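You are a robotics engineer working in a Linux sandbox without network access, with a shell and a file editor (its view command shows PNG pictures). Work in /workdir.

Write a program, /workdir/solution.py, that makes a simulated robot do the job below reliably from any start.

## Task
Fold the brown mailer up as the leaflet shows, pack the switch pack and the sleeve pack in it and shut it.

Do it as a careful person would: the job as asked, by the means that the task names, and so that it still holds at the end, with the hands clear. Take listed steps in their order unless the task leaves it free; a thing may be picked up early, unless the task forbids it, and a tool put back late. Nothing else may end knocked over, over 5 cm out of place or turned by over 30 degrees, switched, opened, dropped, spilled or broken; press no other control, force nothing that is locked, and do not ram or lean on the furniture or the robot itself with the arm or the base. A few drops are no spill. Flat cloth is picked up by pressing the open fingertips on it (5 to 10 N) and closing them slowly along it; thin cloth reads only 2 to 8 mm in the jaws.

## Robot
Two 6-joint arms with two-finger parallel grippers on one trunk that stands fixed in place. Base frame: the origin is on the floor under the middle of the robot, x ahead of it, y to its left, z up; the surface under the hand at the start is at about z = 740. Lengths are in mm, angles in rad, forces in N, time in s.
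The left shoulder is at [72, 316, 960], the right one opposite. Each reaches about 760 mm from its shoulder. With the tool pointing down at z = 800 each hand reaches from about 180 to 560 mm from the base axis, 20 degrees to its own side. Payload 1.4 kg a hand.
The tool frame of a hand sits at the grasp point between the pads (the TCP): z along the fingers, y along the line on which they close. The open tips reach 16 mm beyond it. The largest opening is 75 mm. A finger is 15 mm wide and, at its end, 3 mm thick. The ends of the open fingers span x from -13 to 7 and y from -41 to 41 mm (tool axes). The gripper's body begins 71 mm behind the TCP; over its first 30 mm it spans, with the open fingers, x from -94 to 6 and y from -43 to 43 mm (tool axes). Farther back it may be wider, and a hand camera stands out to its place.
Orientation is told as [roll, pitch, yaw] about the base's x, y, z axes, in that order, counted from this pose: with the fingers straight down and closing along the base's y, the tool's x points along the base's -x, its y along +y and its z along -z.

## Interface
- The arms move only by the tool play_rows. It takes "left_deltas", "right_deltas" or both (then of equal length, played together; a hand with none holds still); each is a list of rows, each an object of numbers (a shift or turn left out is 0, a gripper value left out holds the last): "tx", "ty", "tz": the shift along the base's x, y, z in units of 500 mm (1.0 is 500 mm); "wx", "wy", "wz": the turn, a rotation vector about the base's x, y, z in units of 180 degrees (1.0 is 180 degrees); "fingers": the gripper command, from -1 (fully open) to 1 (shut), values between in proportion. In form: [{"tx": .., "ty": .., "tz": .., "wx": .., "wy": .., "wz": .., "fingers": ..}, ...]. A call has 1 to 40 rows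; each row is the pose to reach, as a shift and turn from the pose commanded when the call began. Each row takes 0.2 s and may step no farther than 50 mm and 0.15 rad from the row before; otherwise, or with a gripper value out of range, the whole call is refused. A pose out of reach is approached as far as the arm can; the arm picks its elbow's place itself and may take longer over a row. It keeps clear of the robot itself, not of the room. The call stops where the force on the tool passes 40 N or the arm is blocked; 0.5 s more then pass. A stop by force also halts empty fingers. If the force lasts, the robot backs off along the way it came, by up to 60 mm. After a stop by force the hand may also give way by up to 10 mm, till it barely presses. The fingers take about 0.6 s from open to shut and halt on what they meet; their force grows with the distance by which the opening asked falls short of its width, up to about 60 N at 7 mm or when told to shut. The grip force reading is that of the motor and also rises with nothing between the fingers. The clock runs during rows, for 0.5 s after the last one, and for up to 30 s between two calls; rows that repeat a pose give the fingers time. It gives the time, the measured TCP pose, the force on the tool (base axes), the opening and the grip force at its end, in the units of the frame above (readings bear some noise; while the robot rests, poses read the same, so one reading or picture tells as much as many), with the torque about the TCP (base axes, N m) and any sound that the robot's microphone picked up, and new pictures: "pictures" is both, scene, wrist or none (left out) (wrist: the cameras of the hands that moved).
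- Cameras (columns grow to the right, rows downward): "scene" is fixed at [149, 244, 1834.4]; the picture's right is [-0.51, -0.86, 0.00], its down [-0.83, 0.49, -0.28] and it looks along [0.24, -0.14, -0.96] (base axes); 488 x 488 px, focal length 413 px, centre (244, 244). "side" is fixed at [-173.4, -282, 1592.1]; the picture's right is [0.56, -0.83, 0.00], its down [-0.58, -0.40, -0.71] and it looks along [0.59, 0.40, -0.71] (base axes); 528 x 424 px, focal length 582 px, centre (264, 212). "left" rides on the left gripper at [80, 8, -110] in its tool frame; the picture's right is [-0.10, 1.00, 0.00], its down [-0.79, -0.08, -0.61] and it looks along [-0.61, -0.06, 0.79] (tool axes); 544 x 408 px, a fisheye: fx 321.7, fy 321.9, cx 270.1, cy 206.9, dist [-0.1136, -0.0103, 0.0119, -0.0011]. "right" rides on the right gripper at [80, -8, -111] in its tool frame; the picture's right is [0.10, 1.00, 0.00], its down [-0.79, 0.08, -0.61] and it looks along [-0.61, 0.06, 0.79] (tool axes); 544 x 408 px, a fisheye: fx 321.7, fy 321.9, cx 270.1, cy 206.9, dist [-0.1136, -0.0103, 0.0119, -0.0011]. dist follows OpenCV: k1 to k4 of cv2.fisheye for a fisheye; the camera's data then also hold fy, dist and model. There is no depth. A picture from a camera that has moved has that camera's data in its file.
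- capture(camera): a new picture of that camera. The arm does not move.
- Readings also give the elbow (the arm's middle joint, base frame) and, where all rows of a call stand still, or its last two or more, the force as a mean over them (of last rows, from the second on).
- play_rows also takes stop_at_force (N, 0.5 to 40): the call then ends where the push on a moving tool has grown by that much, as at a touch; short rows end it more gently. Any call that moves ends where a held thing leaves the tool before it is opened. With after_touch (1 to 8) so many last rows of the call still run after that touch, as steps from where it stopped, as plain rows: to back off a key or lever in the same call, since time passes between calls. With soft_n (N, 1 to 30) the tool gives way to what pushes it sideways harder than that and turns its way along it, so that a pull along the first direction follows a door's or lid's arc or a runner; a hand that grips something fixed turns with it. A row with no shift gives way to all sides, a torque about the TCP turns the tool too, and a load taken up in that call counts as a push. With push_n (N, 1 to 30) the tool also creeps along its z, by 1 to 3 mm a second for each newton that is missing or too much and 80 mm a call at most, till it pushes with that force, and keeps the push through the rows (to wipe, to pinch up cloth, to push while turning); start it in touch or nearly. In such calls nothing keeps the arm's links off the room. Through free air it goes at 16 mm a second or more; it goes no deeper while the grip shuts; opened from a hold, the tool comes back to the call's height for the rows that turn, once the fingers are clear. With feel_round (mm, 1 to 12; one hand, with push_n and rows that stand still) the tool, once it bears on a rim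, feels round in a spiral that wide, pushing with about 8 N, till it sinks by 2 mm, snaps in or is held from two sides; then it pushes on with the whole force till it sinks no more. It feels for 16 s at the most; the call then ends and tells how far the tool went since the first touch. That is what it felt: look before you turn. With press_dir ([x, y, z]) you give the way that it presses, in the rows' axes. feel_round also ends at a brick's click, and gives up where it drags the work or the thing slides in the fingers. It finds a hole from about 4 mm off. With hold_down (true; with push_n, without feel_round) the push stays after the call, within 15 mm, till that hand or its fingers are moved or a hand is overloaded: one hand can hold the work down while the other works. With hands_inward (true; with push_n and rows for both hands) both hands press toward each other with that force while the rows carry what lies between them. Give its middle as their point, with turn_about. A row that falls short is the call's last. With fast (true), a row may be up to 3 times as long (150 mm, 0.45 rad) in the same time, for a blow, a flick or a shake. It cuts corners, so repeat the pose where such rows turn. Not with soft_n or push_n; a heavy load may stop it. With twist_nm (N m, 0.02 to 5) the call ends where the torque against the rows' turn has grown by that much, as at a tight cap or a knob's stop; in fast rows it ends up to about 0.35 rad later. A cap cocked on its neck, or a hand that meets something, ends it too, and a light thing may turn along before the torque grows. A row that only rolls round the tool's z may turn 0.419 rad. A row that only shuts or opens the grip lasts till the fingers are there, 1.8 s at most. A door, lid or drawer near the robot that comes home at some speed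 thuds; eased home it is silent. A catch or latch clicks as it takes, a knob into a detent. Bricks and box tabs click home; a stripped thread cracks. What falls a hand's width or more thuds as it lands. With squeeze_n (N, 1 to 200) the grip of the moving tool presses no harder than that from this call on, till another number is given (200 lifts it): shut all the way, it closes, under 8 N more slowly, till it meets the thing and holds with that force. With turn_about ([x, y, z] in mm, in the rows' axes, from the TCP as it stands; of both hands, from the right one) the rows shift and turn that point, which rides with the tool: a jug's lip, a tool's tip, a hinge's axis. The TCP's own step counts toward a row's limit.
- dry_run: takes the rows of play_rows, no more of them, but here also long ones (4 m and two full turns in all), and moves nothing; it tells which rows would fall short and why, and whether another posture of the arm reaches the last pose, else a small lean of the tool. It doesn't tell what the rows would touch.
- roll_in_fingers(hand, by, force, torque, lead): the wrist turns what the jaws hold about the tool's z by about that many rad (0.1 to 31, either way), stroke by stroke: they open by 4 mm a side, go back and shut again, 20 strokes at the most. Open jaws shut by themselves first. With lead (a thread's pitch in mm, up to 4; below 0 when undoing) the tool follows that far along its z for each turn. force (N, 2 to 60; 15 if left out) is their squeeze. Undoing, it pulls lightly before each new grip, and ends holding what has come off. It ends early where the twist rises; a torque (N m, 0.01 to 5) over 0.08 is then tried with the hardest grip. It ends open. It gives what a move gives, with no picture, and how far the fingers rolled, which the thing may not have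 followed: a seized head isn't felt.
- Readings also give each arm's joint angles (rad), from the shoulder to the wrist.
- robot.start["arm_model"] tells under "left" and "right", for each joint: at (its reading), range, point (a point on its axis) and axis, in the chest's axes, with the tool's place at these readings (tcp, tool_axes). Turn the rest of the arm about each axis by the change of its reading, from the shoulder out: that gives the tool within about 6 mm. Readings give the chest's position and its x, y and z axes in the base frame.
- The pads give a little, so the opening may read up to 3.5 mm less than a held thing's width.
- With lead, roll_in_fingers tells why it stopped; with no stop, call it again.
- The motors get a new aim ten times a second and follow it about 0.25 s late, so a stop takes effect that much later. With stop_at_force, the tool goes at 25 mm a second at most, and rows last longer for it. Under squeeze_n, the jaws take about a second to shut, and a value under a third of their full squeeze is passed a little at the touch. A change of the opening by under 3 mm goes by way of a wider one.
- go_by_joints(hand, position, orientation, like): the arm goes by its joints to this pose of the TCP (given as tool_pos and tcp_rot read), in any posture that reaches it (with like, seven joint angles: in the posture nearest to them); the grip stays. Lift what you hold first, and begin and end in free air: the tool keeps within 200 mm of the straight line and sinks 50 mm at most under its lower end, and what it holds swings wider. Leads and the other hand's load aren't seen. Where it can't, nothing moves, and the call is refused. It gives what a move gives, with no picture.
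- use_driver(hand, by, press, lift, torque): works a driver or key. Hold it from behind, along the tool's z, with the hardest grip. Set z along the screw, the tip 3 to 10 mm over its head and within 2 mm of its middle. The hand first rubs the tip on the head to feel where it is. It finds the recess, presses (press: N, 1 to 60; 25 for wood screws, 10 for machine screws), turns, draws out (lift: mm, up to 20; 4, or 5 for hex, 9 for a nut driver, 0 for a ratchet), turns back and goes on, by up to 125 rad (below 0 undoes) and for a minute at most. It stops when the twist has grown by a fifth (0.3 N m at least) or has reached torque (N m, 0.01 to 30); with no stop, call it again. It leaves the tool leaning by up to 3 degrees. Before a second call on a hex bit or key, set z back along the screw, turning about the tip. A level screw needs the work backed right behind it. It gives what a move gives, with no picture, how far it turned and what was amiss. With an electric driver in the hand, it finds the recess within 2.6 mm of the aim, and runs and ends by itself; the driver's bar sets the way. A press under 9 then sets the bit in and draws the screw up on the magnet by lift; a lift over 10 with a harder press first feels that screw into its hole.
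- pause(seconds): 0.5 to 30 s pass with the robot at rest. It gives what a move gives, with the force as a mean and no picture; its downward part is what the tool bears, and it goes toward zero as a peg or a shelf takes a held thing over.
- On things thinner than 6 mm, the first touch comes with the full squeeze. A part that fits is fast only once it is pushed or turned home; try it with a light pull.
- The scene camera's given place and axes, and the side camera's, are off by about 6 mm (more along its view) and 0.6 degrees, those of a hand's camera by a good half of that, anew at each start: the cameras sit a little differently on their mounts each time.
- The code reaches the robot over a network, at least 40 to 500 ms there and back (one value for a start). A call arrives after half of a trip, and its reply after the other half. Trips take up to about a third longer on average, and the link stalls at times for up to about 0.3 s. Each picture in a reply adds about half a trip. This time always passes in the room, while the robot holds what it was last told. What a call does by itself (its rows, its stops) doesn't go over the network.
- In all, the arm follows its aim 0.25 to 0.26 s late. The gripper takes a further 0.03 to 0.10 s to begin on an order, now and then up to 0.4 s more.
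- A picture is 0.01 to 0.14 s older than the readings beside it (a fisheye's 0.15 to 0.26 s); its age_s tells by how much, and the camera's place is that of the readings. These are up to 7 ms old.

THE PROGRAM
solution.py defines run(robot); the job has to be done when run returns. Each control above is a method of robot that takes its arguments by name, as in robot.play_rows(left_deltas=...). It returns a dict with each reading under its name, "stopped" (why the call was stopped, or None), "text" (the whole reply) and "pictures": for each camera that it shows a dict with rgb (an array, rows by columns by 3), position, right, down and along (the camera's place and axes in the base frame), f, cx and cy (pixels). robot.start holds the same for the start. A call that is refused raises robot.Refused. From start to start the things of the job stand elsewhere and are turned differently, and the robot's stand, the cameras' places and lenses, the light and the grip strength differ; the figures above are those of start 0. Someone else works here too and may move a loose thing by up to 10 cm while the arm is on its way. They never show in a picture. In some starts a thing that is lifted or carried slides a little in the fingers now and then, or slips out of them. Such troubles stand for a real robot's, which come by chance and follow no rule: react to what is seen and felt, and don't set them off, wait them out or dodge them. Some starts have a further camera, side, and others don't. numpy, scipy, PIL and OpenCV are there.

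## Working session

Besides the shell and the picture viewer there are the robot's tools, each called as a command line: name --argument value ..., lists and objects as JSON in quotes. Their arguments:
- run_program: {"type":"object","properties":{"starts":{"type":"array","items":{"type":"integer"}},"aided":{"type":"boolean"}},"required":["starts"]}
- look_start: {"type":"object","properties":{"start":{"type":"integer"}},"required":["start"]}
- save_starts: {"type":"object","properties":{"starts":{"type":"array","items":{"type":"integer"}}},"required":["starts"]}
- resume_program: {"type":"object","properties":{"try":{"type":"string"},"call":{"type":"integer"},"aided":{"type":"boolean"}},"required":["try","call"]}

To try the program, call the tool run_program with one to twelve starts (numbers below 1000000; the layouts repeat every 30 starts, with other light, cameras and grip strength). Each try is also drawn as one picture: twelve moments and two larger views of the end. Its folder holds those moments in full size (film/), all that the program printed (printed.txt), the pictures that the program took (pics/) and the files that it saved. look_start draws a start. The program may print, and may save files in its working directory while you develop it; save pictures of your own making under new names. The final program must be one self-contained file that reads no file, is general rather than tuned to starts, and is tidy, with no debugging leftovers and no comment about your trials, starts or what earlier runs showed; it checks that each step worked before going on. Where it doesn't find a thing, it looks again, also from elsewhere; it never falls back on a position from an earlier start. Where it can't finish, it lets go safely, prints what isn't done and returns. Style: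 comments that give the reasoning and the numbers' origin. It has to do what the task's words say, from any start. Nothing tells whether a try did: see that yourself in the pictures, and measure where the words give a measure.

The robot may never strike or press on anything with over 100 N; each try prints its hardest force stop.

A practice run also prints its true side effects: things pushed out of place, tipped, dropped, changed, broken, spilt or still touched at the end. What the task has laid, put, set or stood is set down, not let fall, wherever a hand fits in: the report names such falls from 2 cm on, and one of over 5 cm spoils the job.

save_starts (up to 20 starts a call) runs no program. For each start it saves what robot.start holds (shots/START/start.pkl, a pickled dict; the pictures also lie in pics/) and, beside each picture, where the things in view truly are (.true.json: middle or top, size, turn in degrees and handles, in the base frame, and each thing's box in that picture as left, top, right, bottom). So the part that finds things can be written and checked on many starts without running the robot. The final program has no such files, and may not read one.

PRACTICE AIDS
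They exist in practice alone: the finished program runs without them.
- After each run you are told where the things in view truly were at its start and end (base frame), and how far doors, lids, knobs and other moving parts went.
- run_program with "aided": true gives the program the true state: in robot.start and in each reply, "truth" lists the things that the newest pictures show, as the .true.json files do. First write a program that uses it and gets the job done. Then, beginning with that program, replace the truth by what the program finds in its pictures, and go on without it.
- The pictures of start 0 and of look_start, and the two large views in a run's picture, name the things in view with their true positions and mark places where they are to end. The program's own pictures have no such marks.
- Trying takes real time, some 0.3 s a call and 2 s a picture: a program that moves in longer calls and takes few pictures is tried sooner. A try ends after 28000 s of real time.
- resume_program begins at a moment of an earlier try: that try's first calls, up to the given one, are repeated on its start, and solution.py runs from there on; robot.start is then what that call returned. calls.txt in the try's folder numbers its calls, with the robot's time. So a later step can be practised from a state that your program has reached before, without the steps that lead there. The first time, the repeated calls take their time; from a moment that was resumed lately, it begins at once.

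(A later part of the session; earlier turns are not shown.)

```bash
cd /workdir; cat src/h_fold.py
```

```text
class Folder(Packer):
    """The folds. A crease springs back to 0.6 of the most that it was bent, and gets that far only if it is held
    for some 15 s. So every right angle is made by bending to about 150 degrees and waiting."""
    CREEP = 20

    # Lifting flat card off the table

    def pry_way(self, arm, x, y, radius):
        """No finger gets under flat card. So the inner face of one open finger presses on the flap's edge, towards
        its crease at (x, y), and lifts it by friction: under 4 N the edge slips off, at 6 N it snaps away."""
        g = arm.sign
        inward, R = -g * Y, turn(g * X, -5) @ aim(-g * 90, 0, g * 90)

        def at(angle, more=0, push=4.2, lift=0.3):
            c, s, steep = np.cos(rad(angle)), np.sin(rad(angle)), rad(max(angle - 22, 0))
            force = push * (inward * np.cos(steep) - Z * np.sin(steep)) + lift * (s * inward + c * Z)
            point = (x, g * y, 0) + (radius + more) * (s * Z - c * inward) - HALF * inward
            return dict(to=self.press_pose(point, R, 50), force=self.along(*force))
        return [at(20, 14, 0, 0), at(0, 5, 0, 0), at(0, 5, 0, -2.5), at(0, 0, 4, -2.5), dict(at(0, lift=-1.5), rows=3),
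                *map(at, range(4, 77, 4)), at(68, 14, 0, 0)]

    def pry(self, arm, name, crease, least):
        """Pry till the flap stays up by at least this angle; each partial lift makes the next one easier."""
        w = self.world
        for _ in range(4):
            if w[name] >= least:
                return
            self.approach(arm, name, lambda: self.pry_way(arm, *crease)[0]["to"], 50, (0, 0, -12))
            self.see(2, cameras=(arm.hand,))
            self.unsure = (name,)
            self.move(arm, *self.pry_way(arm, *crease))
            arm.task = None
            self.see(2, cameras=(arm.hand,), **{name: (least, 15)})
        if w[name] < least:
            raise Trouble("the flap does not come up")

    # Front and back wall

    def edge_grip(self, arm, F, u, v, slant, flip):
        """The jaws on the panel with the frame F at (u, v), coming in from the arm's side, `slant` degrees askew."""
        z = np.array([arm.sign * np.cos(rad(slant)), -np.sign(v) * np.sin(rad(slant)), 0])
        R = np.c_[np.cross(Z, z), Z, z]
        return F @ hand_at((-arm.sign * u, v, 0), R * [-1, -1, 1] if R[1, 0] * v * flip > 0 else R)

    def wall_way(self, arm, name):
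        """A wall is stiffer than the blank is heavy, so it is twisted up by its ear while the hand presses down
        through it. To keep the wrist in its range the ear is bent along, and over the first 45 degrees the blank
        slides round. Gives the panels and the tool pose, each as a function of the wall's angle."""
        slant, flip, u, ear_angles, slide = {("back", "L"): (36, 1, 120, (56, 25, 0, -23), (5, 5, -20)),
                                             ("front", "R"): (40, -1, 112, (42, 35, 0, -22), (5, -15, -12)),
                                             ("front", "L"): (36, 1, 120, (10, 8, 0, -22), (0, 0, 0))}[name, arm.tag]
        w, ear, start, first = self.world, name[0] + "ear" + arm.tag, self.place(), self.world[name]
        folds = {n: w[n] for n in NAMES[1:]}

        def panels(angle):
            x, y, heading = start + np.multiply(slide, max(0, min(angle, 45) - first) / 45)
            return frames(pose(turn(Z, heading - 90), (x, y, TABLE + HALF)),
                          {**folds, name: angle, ear: np.interp(angle, (0, 45, 90, 147), ear_angles)})
        return panels, lambda angle: self.edge_grip(arm, panels(angle)[ear], u, 94.5 if name == "back" else -94.5, slant, flip)

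    def fold_wall(self, arm, name, wish, top):
        """Twist a wall to `top`. Bent to its limit and held there, it then stays anywhere from 72 to 88 degrees."""
        w, other, ear = self.world, self.other(arm), name[0] + "ear" + arm.tag
        crease, lying, full = (82 if name == "back" else -82, 90, 52.3), w[name] < 35, top > 140
        if not lying and not full:
            return
        panels, tool = self.wall_way(arm, name)
        angles = [a for a in (20, 45, 70, 100, 125) if w[name] < a < top] + [w[name], min(top, 146)]
        self.bring(np.add(wish, (0, 0, -20 * min(w[name] / 45, 1) * (name == "back"))),
                   poses_of(arm, [tool(w[name]) @ pose(None, -50 * Z), *map(tool, angles),
                                  *self.pry_way(arm, *crease)[:lying * 30:11]]) + [(other, self.flap_pose(other))],
                   [apply(F, OUTLINES[n]) for a in angles for n, F in panels(a).items()])
        self.hold_flap(other)
        if w[name] < 15:
            self.pry(arm, ear, crease, 30)
        else:
            self.see(2)
        first, (panels, tool) = w[name], self.wall_way(arm, name)
        self.approach(arm, "ear", lambda: tool(first), 44 if lying else 32)
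        self.move(arm, tool(first), speed=50)
        self.pinch(arm)
        arm.way_out, self.unsure = (30, (0, 0, -45)), (name, ear)
        if lying:
            self.watch(other)
        last = 77 if full else 60
        try:
            self.move(arm, *[dict(to=tool(a), force=-min(9, 2 + a / 12) * Z) for a in np.linspace(first, top, 14)])
            if arm.opening < 0.6:
                raise Trouble("the ear slipped out of the jaws")
            self.wait(1.5 * self.CREEP * full)
            self.move(arm, *[dict(to=tool(a), force=-(a - last + 10) / 9 * Z) for a in np.linspace(top, last, 10)])
        finally:
            M = panels(last)["floor"]
            w.expect(x=(M[0, 3], 10), y=(M[1, 3], 10), yaw=(deg(np.arctan2(M[1, 0], M[0, 0])), 6),
                     **{name: (77 if full else 54, 5), ear: (0 if full else 15, 10)})
        self.watch(arm)
        # The gripper's body bends the wing back a little on its way.
        self.see(**{"wingL": (-12, 8)} if name == "back" else {})
        if w[name] < (66 if full else 38):
            raise Trouble(f"the {name} wall stays at {w[name]:.0f} degrees")

    # Ears and wings

    def sweep_way(self, arm, name):
        """A shut fingertip pushes an ear or a wing round its crease. Gives the ways there and back."""
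        g, w = arm.sign, self.world
        # Where it pushes, how far round, and the hand's yaw, lean and spin at first and at last.
        u, v, top, early, late = {"bear": (126, 82, 150, (-85, 50, 90), (-20, 48, 35)),
                                  "fear": (126, -82, 150, (-55, 32, 60), (-75, 30, 60)),
                                  "wing": (118, 162, 158, (-75, 65, 90), (-20, 65, 50))}[name[:4]]

        def at(angle, beyond=0, off=5, push=False):
            F, turned = w.panels(**{name: angle})[name], np.clip((angle - 20) / 80, 0, 1)
            R = self.bench()[:3, :3] @ aim(*(early + turned * np.subtract(late, early)) * (g, 1, g))
            force = 0.8 + (name[:4] == "wing") * max(angle - 110, 0) / 25
            return dict(to=hand_at(apply(F, (-g * (u + beyond), v, -off)), R), force=push * force * F[:3, 2])
        first = w[name]
        return ([at(first, 46 * (first < 40), 26), at(first, 1, 26), *[at(a, push=True) for a in np.linspace(first, top, 12)],
                 dict(at(top, push=True), rows=2)], [at(120), at(95), at(70), at(60, 8, 20)])

    def sweep(self, arm, name, wait):
        there, back = self.sweep_way(arm, name)
        self.approach(arm, name, lambda: there[0]["to"], 0, (0, 0, 0))
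        arm.way_out, self.unsure = (0, (0, 0, -50)), (name,)
        self.move(arm, *there, speed=70)
        self.wait(wait)
        self.move(arm, *back, speed=100)
        arm.task = None
        self.world.expect(**{name: (86, 6)})

    def fold_ears(self, arm):
        """An ear's lower edge would dig into the side flap if its wall stood upright, so the other hand holds
        the front wall at 76 degrees; the lid's weight does that for the back wall."""
        w, other, ears = self.world, self.other(arm), ("bear" + arm.tag, "fear" + arm.tag)
        self.bring((412, 3, 0), [p for ear in ears for p in poses_of(arm, self.sweep_way(arm, ear)[0][::3])]
                   + [(other, self.front_pose(other))])
        self.watch(arm)
        self.hold_front(other, 76)
        self.see(3, cameras=(arm.hand,))
        for ear in ears:
            if w[ear] < 60:
                self.sweep(arm, ear, 0.6 * self.CREEP)
        self.watch(arm)
        w.loosen(back=4)
        self.see(2, ears, (arm.hand,))
        if min(w[ear] for ear in ears) < 60:
            raise Trouble("an ear still stands out")

    # Side walls

    def ear_pose(self, arm, angle):
        w, ear = self.world, "bear" + arm.tag
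        fold = w.panels(back=angle)[ear] @ inv(w.panels(back=90, **{ear: 90})[ear])
        return fold @ self.put((25, arm.sign * 90, 36), aim(0, 44))

    def right_back(self, arm):
        """Pull the back wall upright by its ear: the ear's corner would jam the side wall's fold below 85 degrees."""
        w = self.world
        self.approach(arm, "back ear", lambda: self.ear_pose(arm, w["back"]), 30, (0, 0, -45))
        self.move(arm, self.ear_pose(arm, w["back"]), speed=50)
        self.pinch(arm)
        self.move(arm, *[self.ear_pose(arm, a) for a in np.linspace(w["back"], 91, 4)],
                  dict(force=self.along(-1.5, 0, -4), rows=3))
        self.watch(arm)
        self.see(2, cameras=(arm.hand,), back=(88, 4))

    def roll_stop(self, arm, y, height, opening, tilt=0, force=(0, 0)):
        """The inner finger's tip at this place across the box; the outer finger is `opening` farther out."""
        g = arm.sign
        return dict(to=self.put((-7, g * y, height), turn(X, -g * tilt) @ aim(0, 31), TIP - g * opening / 2 * Y),
                    open=opening, force=self.along(0, g * force[0], force[1]))

    def roll_way(self, arm):
        """The shut fingers slip under the pried flap and raise it. They open as they go, so that the outer finger
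        keeps the outer wall upright while the inner one curls the inner wall over the ears and down."""
        at = functools.partial(self.roll_stop, arm)

        def raised(angle, tilt, opening=0, radius=100):
            c, s = np.cos(rad(angle)), np.sin(rad(angle))
            return at(93.2 + radius * c + 4 * s, HALF + radius * s, opening, tilt)
        return [at(240, 22, 0, 50), at(228, 8, 0, 50), at(202, 8, 0, 50), raised(15, 50, 0, 105), raised(30, 45),
                *[raised(45 + 50 * s, 38 * (1 - s), 75 * s) for s in np.linspace(0, 1, 11)],
                at(66, 96, 75), at(52, 80, 75), at(49, 64, 75), at(51, 45, 69), at(56, 35, 58), at(62, 30, 48)]

    def latch(self, arm):
        """The tabs meet the floor 17 degrees short of upright and would wedge there, so the walls are pinched
        together low down. A light grip then lets the inner wall be stroked down into the slots."""
        at = functools.partial(self.roll_stop, arm)
        self.move(arm, at(64, 20, 40, force=(1, -2)), at(65, 13, 36, force=(1, -2)), dict(at(65, 13, 36, force=(1, -2)), rows=4),
                  at(74, 13, 22), at(80, 13, 15), at(89, 13, 0), dict(rows=4), speed=40)
        self.move(arm, dict(open=0, rows=5), dict(force=-12 * Z, rows=4), squeeze_n=4)
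        self.move(arm, dict(open=0, force=-8 * Z, rows=4), squeeze_n=200)
        if not 6 < arm.opening < 12:
            raise Trouble(f"the side wall is {arm.opening} mm thick")

    def seat(self, arm):
        """Press on the side wall's top till its tabs click home."""
        for x, force in ((-15, 18), (-25, 22), (-5, 26)):
            if "click" in self.heard:
                return
            top = self.press_pose((x, arm.sign * 89.5, 63), aim(0, 31), 0)
            self.approach(arm, "top", lambda: top, 0, top[2, :3] * 18)
            self.move(arm, shifted(top, 7 * Z))
            self.settle(arm)
            self.move(arm, top, dict(force=-force * Z, rows=8), dict(force=-force * Z, rows=3), speed=30)
            self.release(arm)
        if "click" not in self.heard:
            raise Trouble("the tabs do not click home")

    def fold_side(self, arm):
        w, other, t, crease = self.world, self.other(arm), arm.tag, (0, 157.6, 63)
        walled = other.tag in self.latched
        self.bring((405, 0, 0), poses_of(arm, self.pry_way(arm, *crease)[::11] + self.roll_way(arm)[1::3])
                   + [(other, self.side_pose(other) if walled else self.front_pose(other))], by=other if walled else None)
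        self.watch(arm)
        self.hold_side(other, 12) if walled else self.hold_front(other, 89)
        self.see(3, cameras=(arm.hand,))
        if w["back"] < 85 and not walled and w["outer" + t] < 20:
            self.right_back(arm)
        self.pry(arm, "top" + t, crease, 11)
        self.approach(arm, "side flap's edge", lambda: self.roll_way(arm)[0]["to"], 0, (0, 0, 0))
        self.heard, self.unsure, arm.way_out = "", ("outer" + t, "top" + t, "inner" + t), (30, (-18, 0, -72))
        self.move(arm, *self.roll_way(arm), speed=60)
        w.expect(**{"outer" + t: (90, 1), "top" + t: (81, 1), "inner" + t: (99, 1), "fear" + t: (90, 0.3), "bear" + t: (90, 0.3)})
        self.latch(arm)
        self.watch(arm)
        self.see(3, cameras=(arm.hand,))
        self.seat(arm)
        self.latched += t

    # The lid's flaps

    def tuck_pose(self, arm, angle, lid):
        return self.edge_grip(arm, self.world.panels(tuck=angle, lid=lid)["tuck"], 56, 252, 40, -1)

    def fold_tuck(self, arm):
        """Twist the tuck flap over. The lid is bent back meanwhile, which spares the wrist a quarter of the turn."""
        w, other = self.world, self.other(arm)

        def way():
            return [dict(to=self.tuck_pose(arm, a, -a / 4.4), force=self.along(min(a / 15, 4), 0, -2))
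                    for a in np.linspace(w["tuck"], 115, 12)]

        def grip():
            return self.tuck_pose(arm, w["tuck"], w["lid"])
        if w["tuck"] > 45:
            return
        self.bring((395, 0, -12), poses_of(arm, [grip() @ pose(None, -45 * Z), *way()[::-2]]) + [(other, self.side_pose(other))],
                   [self.card(lid=-15)], by=other)
        self.watch(arm)
        self.hold_side(other, 12)
        self.see(3)
        self.approach(arm, "tuck flap", grip, 34, (0, 0, -48))
        self.move(arm, grip(), speed=50)
        self.pinch(arm)
        self.unsure = ("tuck",)
        self.move(arm, *way())
        self.wait(self.CREEP)
        self.move(arm, *[self.tuck_pose(arm, *angles) for angles in ((95, -15), (80, -8), (62, -3))], speed=60)
        w.expect(tuck=(60, 7), lid=(-3, 4))
        self.watch(arm)
        self.see(2, ("tuck",))
        if w["tuck"] <= 45:
            raise Trouble(f"the tuck flap stays at {w['tuck']:.0f} degrees")

    def fold_wing(self, arm):
        """A wing has to stay at 87 degrees or so, else it lands on the side wall."""
        w, other, name = self.world, self.other(arm), "wing" + arm.tag
        self.bring((408, 0, 0), poses_of(arm, self.sweep_way(arm, name)[0][::3]) + [(other, self.side_pose(other))], by=other)
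        self.watch(arm)
        self.hold_side(other)
        self.see(3)
        for _ in range(2):
            self.sweep(arm, name, self.CREEP)
            self.watch(arm)
            self.see(2, (name,))
            if w[name] > 84:
                return
        if w[name] < 78:
            raise Trouble(f"the wing stays at {w[name]:.0f} degrees")

    # The lid

    def ridge_stop(self, arm, angle, force=0.0):
        """A shut finger laid across the ridge between the lid and the tuck flap, its tip 22 mm beyond it."""
        g, tilt = arm.sign, np.interp(angle, (0, 22), (38, 58))
        ridge = apply(inv(self.bench()) @ self.world.panels(lid=angle, back=91)["lid"], (-g * 4, 227, -2))
        point = ridge + turn(Y, -max(tilt, angle)) @ (-22 * Z) + turn(Y, -tilt) @ (4 * X)
        R = turn(Y, -tilt) @ aim(-g * 90, 18)
        return dict(to=self.put(point, R, TIP + 4 * X), force=self.along(-force / 5 * (angle < 40), 0, -force))

    def crease_lid(self, arm):
        """Bend the lid over from its ridge; the push is straight down, so the box needs no holding.
        It goes as far as the tuck flap lets it before that lands on the front wall."""
        w = self.world

        def way():
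            first = w["lid"] + w["back"] - 91
            return [self.ridge_stop(arm, first)] + [self.ridge_stop(arm, a, min(5, 1 + a / 5))
                                                    for a in (5, 15, 25, 35, 45, 55, 65, 73, 80) if a > first]
        if w["lid"] > 40:
            return
        self.bring((408, 0, 0), poses_of(arm, way()) + self.closing_poses(arm), by=self.other(arm))
        self.watch(self.other(arm), arm)
        self.see(3)
        self.approach(arm, "lid", lambda: way()[0]["to"], 0, way()[0]["to"][:3, :3].T @ self.along(12, 0, 14))
        self.unsure = ("lid",)
        self.move(arm, *way(), speed=40)
        self.wait(self.CREEP)
        self.move(arm, *[self.ridge_stop(arm, *stop) for stop in ((72, 3), (62, 1), (50, 0), (40, 0))], speed=60)
        w.expect(lid=(49, 8), back=(91, 1))
        w.loosen(tuck=6)
        self.watch(arm)
        self.see(6, ("lid",))
        if w["lid"] <= 40:
            raise Trouble(f"the lid stays at {w['lid']:.0f} degrees")

    def wedge_stop(self, arm, lid, tuck, on, opening=None, tilt=None, force=(0, 0)):
        """The open hand astride the ridge, one finger at the lid and one at the tuck flap. The finger `on` that
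        panel touches it; with no opening and tilt given, both touch."""
        g, F = arm.sign, self.world.panels(lid=lid, tuck=tuck)
        points = {name: apply(inv(self.bench()) @ F[name], (-g * 8, v, -2)) for name, v in (("lid", 189), ("tuck", 263.5))}
        span = points["lid"] - points["tuck"]
        opening = min(np.linalg.norm(span), 75) if opening is None else opening
        R = turn(Y, -(deg(np.arctan2(span[2], span[0])) if tilt is None else tilt)) @ aim(-g * 90, 36)
        side = np.sign(R[0, 1]) * (1 if on == "lid" else -1)
        return dict(to=self.put(points[on], R, TIP + (4, side * opening / 2, 0)), open=opening,
                    force=self.along(force[0], 0, force[1]))

    def closing_way(self, arm):
        """One finger bends the tuck flap under till it lies on the wings. The jaws then keep it there and take the
        lid down till the flap's edge is behind the front wall. Last, the other finger presses the lid home."""
        lid, tuck, at = self.world["lid"], self.world["tuck"], functools.partial(self.wedge_stop, arm)
        lid = max(lid, 45)
        return ([at(lid, tuck - 25, "tuck", 60, 45)]
                + [at(lid - (a - tuck) / 15, a, "tuck", 60, 45, ((a - tuck) / 35, 0)) for a in np.linspace(tuck, 118, 7)],
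                [at(lid - 2, 116, "tuck", 56, force=(1.5, 0)), dict(at(lid - 1, 114, "tuck", force=(1, 0)), rows=4),
                 at(60, 114, "tuck", force=(0.5, -1)), at(69, 114, "tuck", force=(0.5, -2))],
                [at(70, 100, "lid", 52, 18, (0, -2)), at(76, 100, "lid", 56, 8, (0, -3))],
                [at(84, 100, "lid", 56, -6, (0, -7)), at(92, 100, "lid", 56, -10, (0, -12))])

    def backstop_pose(self, arm, gap=0, height=0):
        """An open hand set on the table so that one finger stands just behind the back wall, past its middle."""
        return self.press_pose((110 + gap, -arm.sign * 45, height), aim(-arm.sign * 90, 42), 56)

    def closing_poses(self, arm):
        other = self.other(arm)
        return [(arm, part[k]["to"]) for part in self.closing_way(arm) for k in (0, -1)] + [(other, self.backstop_pose(other, 20, 20))]

    def is_shut(self):
        return self.world["lid"] + self.world["back"] > 177 and self.world["tuck"] > 80

    def shut_lid(self, arm):
        w, other = self.world, self.other(arm)
        if self.is_shut():
            return
        self.watch(arm, opening=60)
        self.approach(other, "backstop", lambda: self.backstop_pose(other, 20, 20), 56, (0, 0, 0))
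        other.way_out = 56, other.goal[:3, :3].T @ self.along(15, other.sign * 40, 25)
        self.move(other, self.backstop_pose(other, 7, 7), speed=50)
        self.settle(other)
        self.move(other, self.backstop_pose(other, 0, 5), self.backstop_pose(other), dict(force=-7 * Z), speed=30)
        bend, lower, loosen, press = self.closing_way(arm)
        self.approach(arm, "lid", lambda: bend[0]["to"], 60, (0, 0, 0))
        arm.way_out, self.unsure = (60, press[-1]["to"][2, :3] * 70), ("lid", "tuck")
        self.settle(arm, within=2)
        for stops in (bend, lower, loosen):
            self.move(arm, *stops, speed=40)
        w.expect(lid=(90, 4), tuck=(89, 3))
        self.rest(other)
        self.move(arm, *press, speed=40)
        self.wait(self.CREEP)
        self.watch(arm, other)
        self.see(5, ("lid", "tuck"))
        if not self.is_shut():
            raise Trouble(f"the lid stays at {w['lid']:.0f} degrees and its flap at {w['tuck']:.0f}")

    def steps(self):
        """The job in the leaflet's order. A wall's wished place is where the wrist has most room for its twist.
        The right wrist can lift the front wall off the table but not bend it fully, so the left one takes over."""
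        L, R = self.left, self.right
        return [("find the things", self.survey),
                *[(f"measure the {arm.hand} arm", self.calibrate, arm) for arm in (L, R)],
                *[(f"lay the {name} aside", self.lay_aside, name) for name in PACKS],
                ("fold the back wall", self.fold_wall, L, "back", (400, 30, 35), 151),
                ("lift the front wall", self.fold_wall, R, "front", (430, 15, 18), 105),
                ("fold the front wall", self.fold_wall, L, "front", (428, 4, 7), 151),
                *[(f"fold the {arm.hand} ears", self.fold_ears, arm) for arm in (L, R)],
                *[(f"fold the {arm.hand} side wall", self.fold_side, arm) for arm in (R, L)],
                ("pack the switch pack", self.pack, "switch pack", 3),
                ("pack the sleeve pack", self.pack, "sleeve pack", 21),
                ("fold the tuck flap", self.fold_tuck, L),
                *[(f"fold the {arm.hand} wing", self.fold_wing, arm) for arm in (L, R)],
                ("crease the lid", self.crease_lid, L),
                ("shut the lid", self.shut_lid, L)]

    def work(self):
        steps = self.steps()
        try:
            while steps:
                self.attempt(*steps[0])
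                steps.pop(0)
            print("The mailer is folded, packed and shut.")
        except Trouble:
            print("Not done:", "; ".join(step[0] for step in steps))
        for action, arm in itertools.product((self.release, self.rest), self.arms.values()):
            try:
                action(arm)
            except (Trouble, self.robot.Refused) as trouble:
                print(f"clear the {arm.hand} hand: {trouble}")


def run(robot):
    Folder(robot).work()
```

```bash
cd /workdir; cat src/e_bench.py; cat dev/dbg.py
```

```text
def bench_at(x, y, heading):
    return pose(turn(Z, heading), (x, y, TABLE))


def poses_of(arm, stops):
    return [(arm, s["to"] if isinstance(s, dict) else s) for s in stops if not isinstance(s, dict) or "to" in s]


class Bench(Rig):
    """Seeing, holding and shifting the mailer. Most poses are given in the bench frame, which goes with the
    mailer: its origin is on the table under the middle of the floor, x points to the lid and y to the left.
    A place of the mailer is that frame's x, y and heading."""
    table = None
    measured = 0    # how many arms are calibrated
    unsure = ()     # the creases that the move under way may leave at any angle
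    latched = ""    # the sides, L and R, whose tabs are home

    def bench(self):
        return bench_at(*self.place())

    def place(self):
        return np.array([self.world["x"], self.world["y"], wrap(self.world["yaw"] + 90)])

    def put(self, point, R, at=TIP):
        return self.bench() @ hand_at(point, R, at)

    def along(self, *vector):
        return self.bench()[:3, :3] @ np.array(vector, float)

    # Seeing

    def track(self):
        """Look from above whether the mailer has been shifted, and follow it if so."""
        w, view = self.world, self.view("scene")
        score, x, y, yaw = find_mailer(view, w, 140, w["yaw"] + np.arange(-48, 49, 3))
        shifted_ = score > find_mailer(view, w, 4, [w["yaw"]])[0] + 0.05
        if shifted_:
            w.expect(x=(x, 6), y=(y, 6), yaw=(yaw, 3))
        if w.spread("yaw") > 2.5:
            w.fit([view], rounds=10)
        return shifted_

    def see(self, moved=1.0, doubt=(), cameras=HANDS, **beliefs):
        """Bring the mailer's place and creases up to date. It may have moved by so many mm; the beliefs say
        what the last move should have left, and the creases in doubt may be at any angle."""
        w = self.world
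        held_fast = [part + tag for tag in self.latched for part in ("fear", "bear", "outer", "top", "inner")]
        w.loosen(moved, **{name: 2.5 for name, F in w.panels().items() if name != "floor" and name not in held_fast
                           and w.spread(name) < 5 and apply(F, OUTLINES[name])[:, 2].max() > TABLE + 10})
        w.expect(**beliefs)
        if moved > 5 or w.spread("yaw") > 3.5:
            self.track()
        views, before = [self.view(name) for name in cameras], (w.x.copy(), w.P.copy())
        share = w.fit(views, rounds=10)
        for name in doubt:
            angles = np.r_[w[name], np.arange(-24, 125, 4.0)]
            scores = w.scan(views, name, angles)
            # Each degree from the belief has to be paid for with 3 mm2; an ear that stands out gives 600 and more.
            scores[1:] -= 60 + 3 * abs(angles[1:] - angles[0])
            if scores.argmax():
                w.x, w.P = before
                w.expect(**{name: (angles[scores.argmax()], 8)})
                before = w.x.copy(), w.P.copy()
                share = w.fit(views, rounds=10)
        if share < 0.35:
            w.x, w.P = before
            raise Trouble("the mailer does not look as it should")
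        return share

    def watch(self, *arms, opening=75):
        """Free hands go to where their cameras look into the mailer from their side."""
        for arm in arms:
            self.release(arm)
            x, y, heading = self.place()
            self.travel(arm, bench_at(x, y, np.clip(heading, -12, 12))
                        @ hand_at((-25, arm.sign * 180, 170), aim(-arm.sign * 75, 26)), opening)

    def rest(self, *arms):
        for arm in arms:
            self.release(arm)
            self.travel(arm, hand_at((290, arm.sign * 410, 920), aim(arm.sign * 15, 15)), 75)

    # Taking hold and letting go

    def approach(self, arm, task, target, opening, back=(0, 0, -50)):
        """Bring the hand to `back` (tool axes) short of target(). Unless the other hand holds the mailer,
        someone may shift it meanwhile, and then the hand follows it."""
        self.release(arm)
        for _ in range(3):
            self.travel(arm, target() @ pose(None, back), opening)
            if self.other(arm).task or not self.track():
                break
            self.see(3)
        arm.task, arm.way_out = task, (opening, back)

    def release(self, *arms):
        """Take the force off, open the jaws and draw back the way the hand came."""
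        for arm in arms:
            if arm.task:
                (opening, back), arm.task = arm.way_out, None
                ways = [arm.goal @ pose(None, back), shifted(arm.goal, 40 * Z), arm.goal]
                self.move(arm, {}, dict(open=opening, rows=1 + 2 * (abs(opening - arm.opening) > 3)),
                          max(ways, key=lambda T: min(arm.room(T), -0.03)), speed=70, squeeze_n=200)

    def pinch(self, arm, least=0.6):
        """Shut the jaws on card. One thickness reads 1 to 3 mm, since the pads give."""
        self.move(arm, dict(open=0, rows=5))
        if not least < arm.opening < least + 6:
            raise Trouble(f"the {arm.hand} hand's jaws read {arm.opening} mm on the {arm.task}")

    def press_pose(self, point, R, opening):
        return self.put(point, R, low_corner(R, opening))

    def flap_pose(self, arm):
        return max((self.press_pose((0, arm.sign * 163, 3), aim(-arm.sign * yaw, 35), 75) for yaw in (90, 70, 50, 30)),
                   key=lambda T: min(arm.room(T), 0.3))

    def hold_flap(self, arm):
        """Pin the blank by the flat side flap, with both fingertips so that it can't turn."""
        if arm.task != "side flap":
            self.approach(arm, "side flap", lambda: self.flap_pose(arm), 75, (0, 0, -32))
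            self.move(arm, self.flap_pose(arm), dict(force=-18 * Z), speed=40)

    def front_pose(self, arm, angle=None):
        w = self.world
        fold = w.panels(front=w["front"] if angle is None else angle)["front"] @ inv(w.panels(front=90)["front"])
        return fold @ self.put((-56.5, arm.sign * 38, 30), aim(-arm.sign * 90, 42))

    def hold_front(self, arm, angle):
        """Pinch the front wall from above, set it to this angle and press it down."""
        if arm.task != "front wall":
            self.approach(arm, "front wall", lambda: self.front_pose(arm), 30, (0, 0, -60))
            self.move(arm, self.front_pose(arm), speed=50)
            self.pinch(arm)
        self.move(arm, dict(to=self.front_pose(arm, angle), force=-9 * Z, rows=4))
        self.world.expect(front=(angle, 4))

    def side_pose(self, arm):
        return self.put((-18, arm.sign * 90, 30), aim(0, 37))

    def hold_side(self, arm, force=8):
        """Pinch the finished side wall (10 mm thick) from above and press it down."""
        if arm.task != "side wall":
            self.approach(arm, "side wall", lambda: self.side_pose(arm), 32, (-26, 0, -51))
            self.move(arm, self.side_pose(arm), speed=60)
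            self.pinch(arm, 6)
        self.move(arm, dict(force=-force * Z))

    # Shifting the mailer

    def crowding(self, card):
        """A function of the bench frame: what these points of the mailer would lack of 12 mm from other things."""
        card = apply(inv(self.bench()), card[::2])
        tree = cKDTree(np.concatenate([[(0, 0, 0)], *(p for name, p in self.things.items() if name != "leaflet")]))

        def lack(G):
            points = apply(G, card)
            gaps = self.table.leaflet_gap(points), tree.query(points, distance_upper_bound=12)[0].min()
            return sum(max(0, 12 - gap) for gap in gaps) + max(0, self.table.edge + 75 - G[0, 3])
        return lack

    def bring(self, wish, poses, shapes=(), by=None):
        """The wrists turn little, so each step wants the mailer in a place of its own. Find the place nearest to
        the wish where these hand poses have room, and the mailer too, also in the shapes that it will take;
        then shift it there: with one hand on a finished side wall, else by dragging."""
        B, things = self.bench(), np.concatenate([[(0, 0, 0)], *self.things.values()])
        crowding = self.crowding(np.concatenate([self.card(), *shapes]))

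        def lack(place, most=np.inf):
            G = bench_at(*place)
            total = 6 * crowding(G)
            for arm, T in poses:
                if total < most:
                    T = G @ inv(B) @ T
                    total += 600 * max(0, 0.06 - arm.room(T)) + 3 * max(0, 8 - arm.clearance(T, {30}, things, 0))
            return total
        steps = np.array(list(itertools.product(range(-100, 41, 10), range(-60, 61, 15), range(-12, 13, 3))))
        distances, least, goal = np.linalg.norm(steps * (0.4, 0.5, 2), axis=1), np.inf, None
        for k in distances.argsort():
            if distances[k] >= least:
                break
            cost = distances[k] + lack(wish + steps[k], least - distances[k])
            if cost < least:
                least, goal = cost, wish + steps[k]
        for k in range(16):
            off = goal - self.place()
            if np.hypot(*off[:2]) < 22 and abs(wrap(off[2])) < 5 and lack(self.place()) <= lack(goal) + 20 + 10 * k:
                return
            self.slide(by, goal) if by else self.drag(goal)
        raise Trouble("the mailer can't be brought to where the hands reach it")

    def slide(self, arm, goal):
        """Shift the box by its side wall, with the other hand out of the way of the lid."""
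        other = self.other(arm)
        if other.task or abs(wrap(goal[2] - self.place()[2])) > 15:
            self.rest(other)
        self.hold_side(arm, 1)
        B = self.bench()
        self.move(arm, *[dict(to=between(B, bench_at(*goal), s) @ inv(B) @ arm.goal, force=-Z)
                         for s in np.linspace(0, 1, 7)[1:]], dict(force=-8 * Z))
        self.world.expect(x=(goal[0], 6), y=(goal[1], 6), yaw=(goal[2] - 90, 3))
        self.see(cameras=("scene", arm.hand))

    def next_place(self, goal):
        """Where one stroke is to take the blank: up to 25 degrees and 45 mm on, clear of the other things."""
        now, crowding = self.place(), self.crowding(self.card())

        def middle(place):      # of the whole blank, which turns in the least room about this point
            return apply(bench_at(*place), 44 * X)[:2]
        ahead, turning, options = middle(goal) - middle(now), wrap(goal[2] - now[2]), []
        for share, dx, dy in itertools.product((1, 0.5, 0), (0, -8, -20, -40, -70), (0, -20, 20, -50, 50)):
            step = ahead / max(1, np.linalg.norm(ahead) / 45) + (dx, dy)
            step /= max(1, np.linalg.norm(step) / 45)
            part = share * np.clip(turning, -25, 25)
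            place = np.r_[middle(now) + step - middle((0, 0, now[2] + part)), now[2] + part]
            options.append((np.linalg.norm(ahead - step) / 2 + 3 * abs(turning - part)
                            + 3 * sum(crowding(bench_at(*p)) for p in (place, (now + place) / 2)), tuple(place)))
        return min(options)[1]

    def stroke(self, arm, place):
        """Where this hand presses on flat card and how far it goes to take the blank to that place.
        Card grips the table as well as it grips the finger, so it follows by only 0.6 of the stroke."""
        g, F, D, card = arm.sign, self.world.panels(), bench_at(*place) @ inv(self.bench()), self.card()
        raised = card[card[:, 2] > TABLE + 10]
        standing, later = (np.concatenate([[(0, 0, 0)], p, *self.things.values()]) for p in (raised, apply(D, raised)))
        spots = [apply(F[NAMES[panel_at(np.array([s * u, v]))]], (s * u, v, HALF)) for s in (1, -1)
                 for u, v in ((178, 0), (125, 0), (25, 240), (90, 185), (90, -85), (40, 0))]
        for p in sorted(spots, key=lambda p: -g * (p + apply(D, p))[1]):
            way = (apply(D, p) - p) / 0.6
            start = p + Z - way * min(0.2, 20 / (np.linalg.norm(way) + 1))
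            bearing = deg(np.arctan2(p[1] - 300 * g, p[0] - 60))
            if p[2] < TABLE + 7 and min(start[0], start[0] + way[0]) > self.table.edge + 20:
                for R in (aim(-g * 60, 20, g * 10), aim(bearing, 30), aim(bearing, 50), aim(-g * 80, 5, g * 10)):
                    T = hand_at(start, R)
                    if all(arm.room(P) > 0.08 and arm.clearance(P, {0}, near, 0) > 8
                           for P, near in ((T, standing), (shifted(T, 22 * Z), standing), (shifted(T, way), later),
                                           (shifted(T, way) @ pose(None, -60 * Z), later))):
                        return T, way
        raise Trouble(f"the {arm.hand} hand reaches no flat part of the blank")

    def drag(self, goal):
        """One stroke with a shut fingertip of each hand."""
        arms = self.left, self.right
        self.release(*arms)
        place = self.next_place(goal)
        strokes = {arm: self.stroke(arm, place) for arm in arms}
        for arm in sorted(arms, key=lambda arm: -np.linalg.norm(self.other(arm).tip() - strokes[arm][0][:3, 3])):
            self.travel(arm, shifted(strokes[arm][0], 22 * Z), 0)
        if self.track():
            return
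        plans = {}
        for arm, (T, way) in strokes.items():
            force = 3.3 * way / (np.linalg.norm(way) + 1) - 5 * Z     # friction is about 0.7
            plans[arm] = arm.line(dict(to=T, speed=35), dict(force=-5 * Z), dict(force=force),
                                  dict(to=shifted(T, way), force=force, rows=10), dict(force=force, rows=2),
                                  dict(force=-3 * Z, rows=2), dict(to=shifted(T, way) @ pose(None, -60 * Z), speed=150))
            arm.task, arm.way_out = "blank", (0, (0, 0, -40))
        self.play(plans)
        self.left.task = self.right.task = None
        self.see(x=(place[0], 12), y=(place[1], 12), yaw=(place[2] - 90, 5))

    # Steps and their failure

    def attempt(self, what, step, *args):
        """Do a step. Each step starts from what is seen and raises Trouble unless it sees or feels that it worked."""
        for tries in range(4):
            try:
                if tries:
                    self.recover()
                self.unsure = ()
                return step(*args)
            except (Trouble, self.robot.Refused) as trouble:
                print(f"{what}: {trouble}")
        raise Trouble(what)

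    def recover(self):
        """Let go, stand back and look at everything anew."""
        arms = sorted(self.arms.values(), key=lambda arm: np.linalg.norm(arm.force))
        self.release(*arms)
        if self.measured < len(arms):
            return
        self.watch(*arms)
        self.world.loosen(**{name: 5 for name in ("front", "back", "lid") if self.world[name] > 20})
        self.see(8, doubt=self.unsure)

import pickle, os, traceback, glob, copy
np.set_printoptions(precision=1, suppress=True, linewidth=200)
SHORT={"front wall":"front","back wall":"back","lid":"lid","tuck flap":"tuck"}
for _a,_b in (("left","L"),("right","R")):
    for _c,_d in (("front ear","fear"),("back ear","bear"),("lid wing","wing"),("outer wall","outer"),("wall top","top"),("inner wall","inner")): SHORT[_a+" "+_c]=_d+_b
class Logged:
    def __init__(s, robot):
        s._r = robot; s.start = robot.start; s.Refused = robot.Refused; s.n=0; s.truth={}; s.t=0
    def __getattr__(s, n):
        if n.startswith("_"): raise AttributeError(n)
        f = getattr(s._r, n)
        def g(**k):
            r = f(**k); s.n+=1; s.t=r.get("t",s.t)
            for l in r["text"].split("\n"):
                if l and not l.startswith(('t:','left_','right_','chest','truth','taken','stops so')) and 'joints allow' not in l and n!="capture": print("   #",s.n,l[:160])
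            if r.get("pictures"):
                for t in r.get("truth",[]):
                    if t["name"][13:] in SHORT: s.truth[SHORT[t["name"][13:]]]=t["now"]
                    if t["name"]=="brown mailer": s.truth["M"]=(*t["centre"],t["yaw"],t["tilt"])
                    if t["name"].endswith("pack"): s.__dict__.setdefault("packs",{})[t["name"]]=t
            return r
        return g
class Dev:
    shots=0
    def view(s,name):
        v=super().view(name); s.__dict__.setdefault("fresh",[]).append(v); return v
    def _send(s,steps,options):
        q0={a:a.q.copy() for a in steps[0]}
        try: return super()._send(steps,options)
        finally:
            for a in steps[0]:
                g=s.world.true_joints(a.hand,a.goal); n=s.world.true_joints(a.hand,a.now())
                if g is None or n is None: continue
                f=lambda v:" ".join("%6.2f"%x for x in v)
                open("joints.txt","a").write("%3d %s %2d | mv %s | strain %s | lag %s | short %s | F %s | felt %s | miss %s | q %s\n"%(s.robot.n,a.hand[0],len(steps),f(deg(a.q-q0[a])),f(deg(a.strain())),f(a.lag),f(deg(g-n)),f(a.force),f(a.felt),f(a.miss()),f(a.q)))
    def report(s,tag,*a):
        w=s.world; tr=s.robot.truth; last=s.__dict__.setdefault('last',{}); new=[k for k in sorted(tr) if k!="M" and (abs(tr[k]-last.get(k,0))>2.5 or tag.startswith("see") and abs(tr[k]-w[k])>4)]
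        line="%d t%d %s %s | %.0f,%.0f,%.0f"%(s.robot.n,s.robot.t,tag," ".join("%.2f"%x if isinstance(x,float) else str(x) for x in a),*s.place())
        if "M" in tr: M=tr["M"]; line+=" e(%.0f,%.0f,%.0f)%s"%(w["x"]-M[0],w["y"]-M[1],wrap(w["yaw"]-M[3])," tilt%d"%M[4] if M[4]>2 else "")
        line+=" "+" ".join("%s=%.0f%s"%(k,tr[k],"/%.0f"%w[k] if tag.startswith("see") and abs(tr[k]-w[k])>2 else "") for k in new)
        for n,t in s.robot.__dict__.pop("packs",{}).items():
            c=np.array(t["centre"])
            if np.linalg.norm(c-last.get(n,0))>4 and (tag.startswith("see") or "down" in tag) and not (last.get(n+"in") and np.linalg.norm(c[:2]-s.place()[:2])<30):
                line+=" %s%s,%d"%(n[:2],ii(c),t["tilt"]); last[n]=c; last[n+"in"]=np.linalg.norm(c[:2]-s.place()[:2])<30
        open("report.txt","a").write(line+"\n"); last.update({k:tr[k] for k in new})
        vs=[]
        for v in s.__dict__.get("fresh",[]):
            u=copy.copy(v); u.soft=None; u.rgb=cv2.imencode(".jpg",u.rgb,[1,96,7,0x111111])[1]; u.hidden=cv2.imencode(".png",u.hidden)[1]; vs.append(u.__dict__)
        pickle.dump(dict(n=s.robot.n,tag=tag,views=vs,world=dict(w.__dict__),truth=dict(tr),arms={h:(a.now(),a.opening,a.q) for h,a in s.arms.items()}),open("shots.pkl","ab"))
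        s.fresh=[]; s.robot.truth={}
    def see(s,*a,**k):
        sh="FAIL"
        try: sh=super().see(*a,**k); return sh
        finally: s.report("see:"+caller(),sh)
    def track(s):
        r=super().track()
        if r and caller()!="see": s.report("MOVED:"+caller())
        return r
    def snap(s,tag,arm):
        if "truth" in s.robot.start or PEEK:
            for c in ("side" if "side" in s.fixed else "scene",arm.hand): s.view(c)
        s.report(tag,arm.tag,ii(apply(inv(s.bench()),arm.tip())),"m"+ii(arm.miss()@s.bench()[:3,:3]),"op%.1f"%arm.opening)
    def move(s,arm,*a,**k):
        super().move(arm,*a,**k); s.mover=arm.hand
        if caller() in SNAP: s.snap(caller(),arm)
    def wait(s,t):
        s.snap("top",s.arms[s.mover]); super().wait(t)
    def attempt(s,what,step,*args):
        done=s.__dict__.setdefault("finished",[])
        if what in done: return
        if len(done)>=UPTO: raise Trouble("upto")
        open("report.txt","a").write("== %d %s\n"%(len(done),what))
        try: super().attempt(what,step,*args)
        finally:
            if s.__dict__.get("fresh"): s.report("see:end")
        done.append(what); s.check("s%d"%len(done))
    def check(s,tag):
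        st={k:v for k,v in s.__dict__.items() if k not in("robot","world","arms","left","right","views","overview","fresh","table")}; st["tab"]=s.table.__dict__
        d=dict(st=st,world=s.world.__dict__,arms={h:{k:v for k,v in a.__dict__.items() if k!="world"} for h,a in s.arms.items()},overview=[v.__dict__ for v in s.__dict__.get("overview",[])])
        r=s.robot.pause(seconds=0.5); d["n"]=s.robot.n; d["tag"]=tag; d["key"]=np.r_[r["t"],r["left_tool_pos"],r["right_tool_pos"]]
        pickle.dump(d,open("ck_%s.pkl"%tag,"wb")); open("report.txt","a").write("ck %d t%d\n"%(s.robot.n,s.robot.t))
        open("/workdir/dev/ck.txt","a").write(" ".join(map(str,d["key"]))+" "+os.path.abspath("ck_%s.pkl"%tag)+"\n")
        if not QUIET: print("CHECKPOINT",tag,"call",s.robot.n)
QUIET=True; SNAP={"latch","shut_lid","set_down"}; UPTO=99; PEEK=False
import builtins,sys
def print(*a,**k):
    line=" ".join(map(str,a)); open("report.txt","a").write("!! "+line[:200]+"\n")
    if line.startswith(("Not done","The mailer")): builtins.print(line[:60])
def ii(v): return "("+",".join("%d"%round(x) for x in v)+")"
def caller(): return sys._getframe(2).f_code.co_name
def run(robot):
    s,tag=begin(robot,Folder)
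    try: s.work()
    except Exception: print(traceback.format_exc()[-200:]); raise
def begin(robot,cls):
    robot=Logged(robot); C=type("D",(Dev,cls),{}); r=robot.start
    if r["t"]==0: return C(robot),None
    key=np.r_[r["t"],r["left_tool_pos"],r["right_tool_pos"]]
    e,_,f=min((np.abs(np.array(l.split()[:7],float)-key).sum(),-i,l.split()[7]) for i,l in enumerate(open("/workdir/dev/ck.txt")))
    d=pickle.load(open(f,"rb")); print("resumed",f,"mismatch %.1f"%e)
    s=C.__new__(C); s.things={}; s.__dict__.update(d["st"]); s.robot=robot; robot.n=d["n"]; s.world=World(); s.world.__dict__.update(d["world"]); s.arms={}
    for h in HANDS:
        a=Arm.__new__(Arm); a.__dict__.update(d["arms"][h]); a.world=s.world; a.read(r); s.arms[h]=a
    s.table=Table.__new__(Table); s.table.__dict__.update(s.tab); s.left,s.right=s.arms.values(); s.overview=[]
    for v in d["overview"]: u=View.__new__(View); u.__dict__.update(v); s.overview.append(u)
    return s,d["tag"]
```

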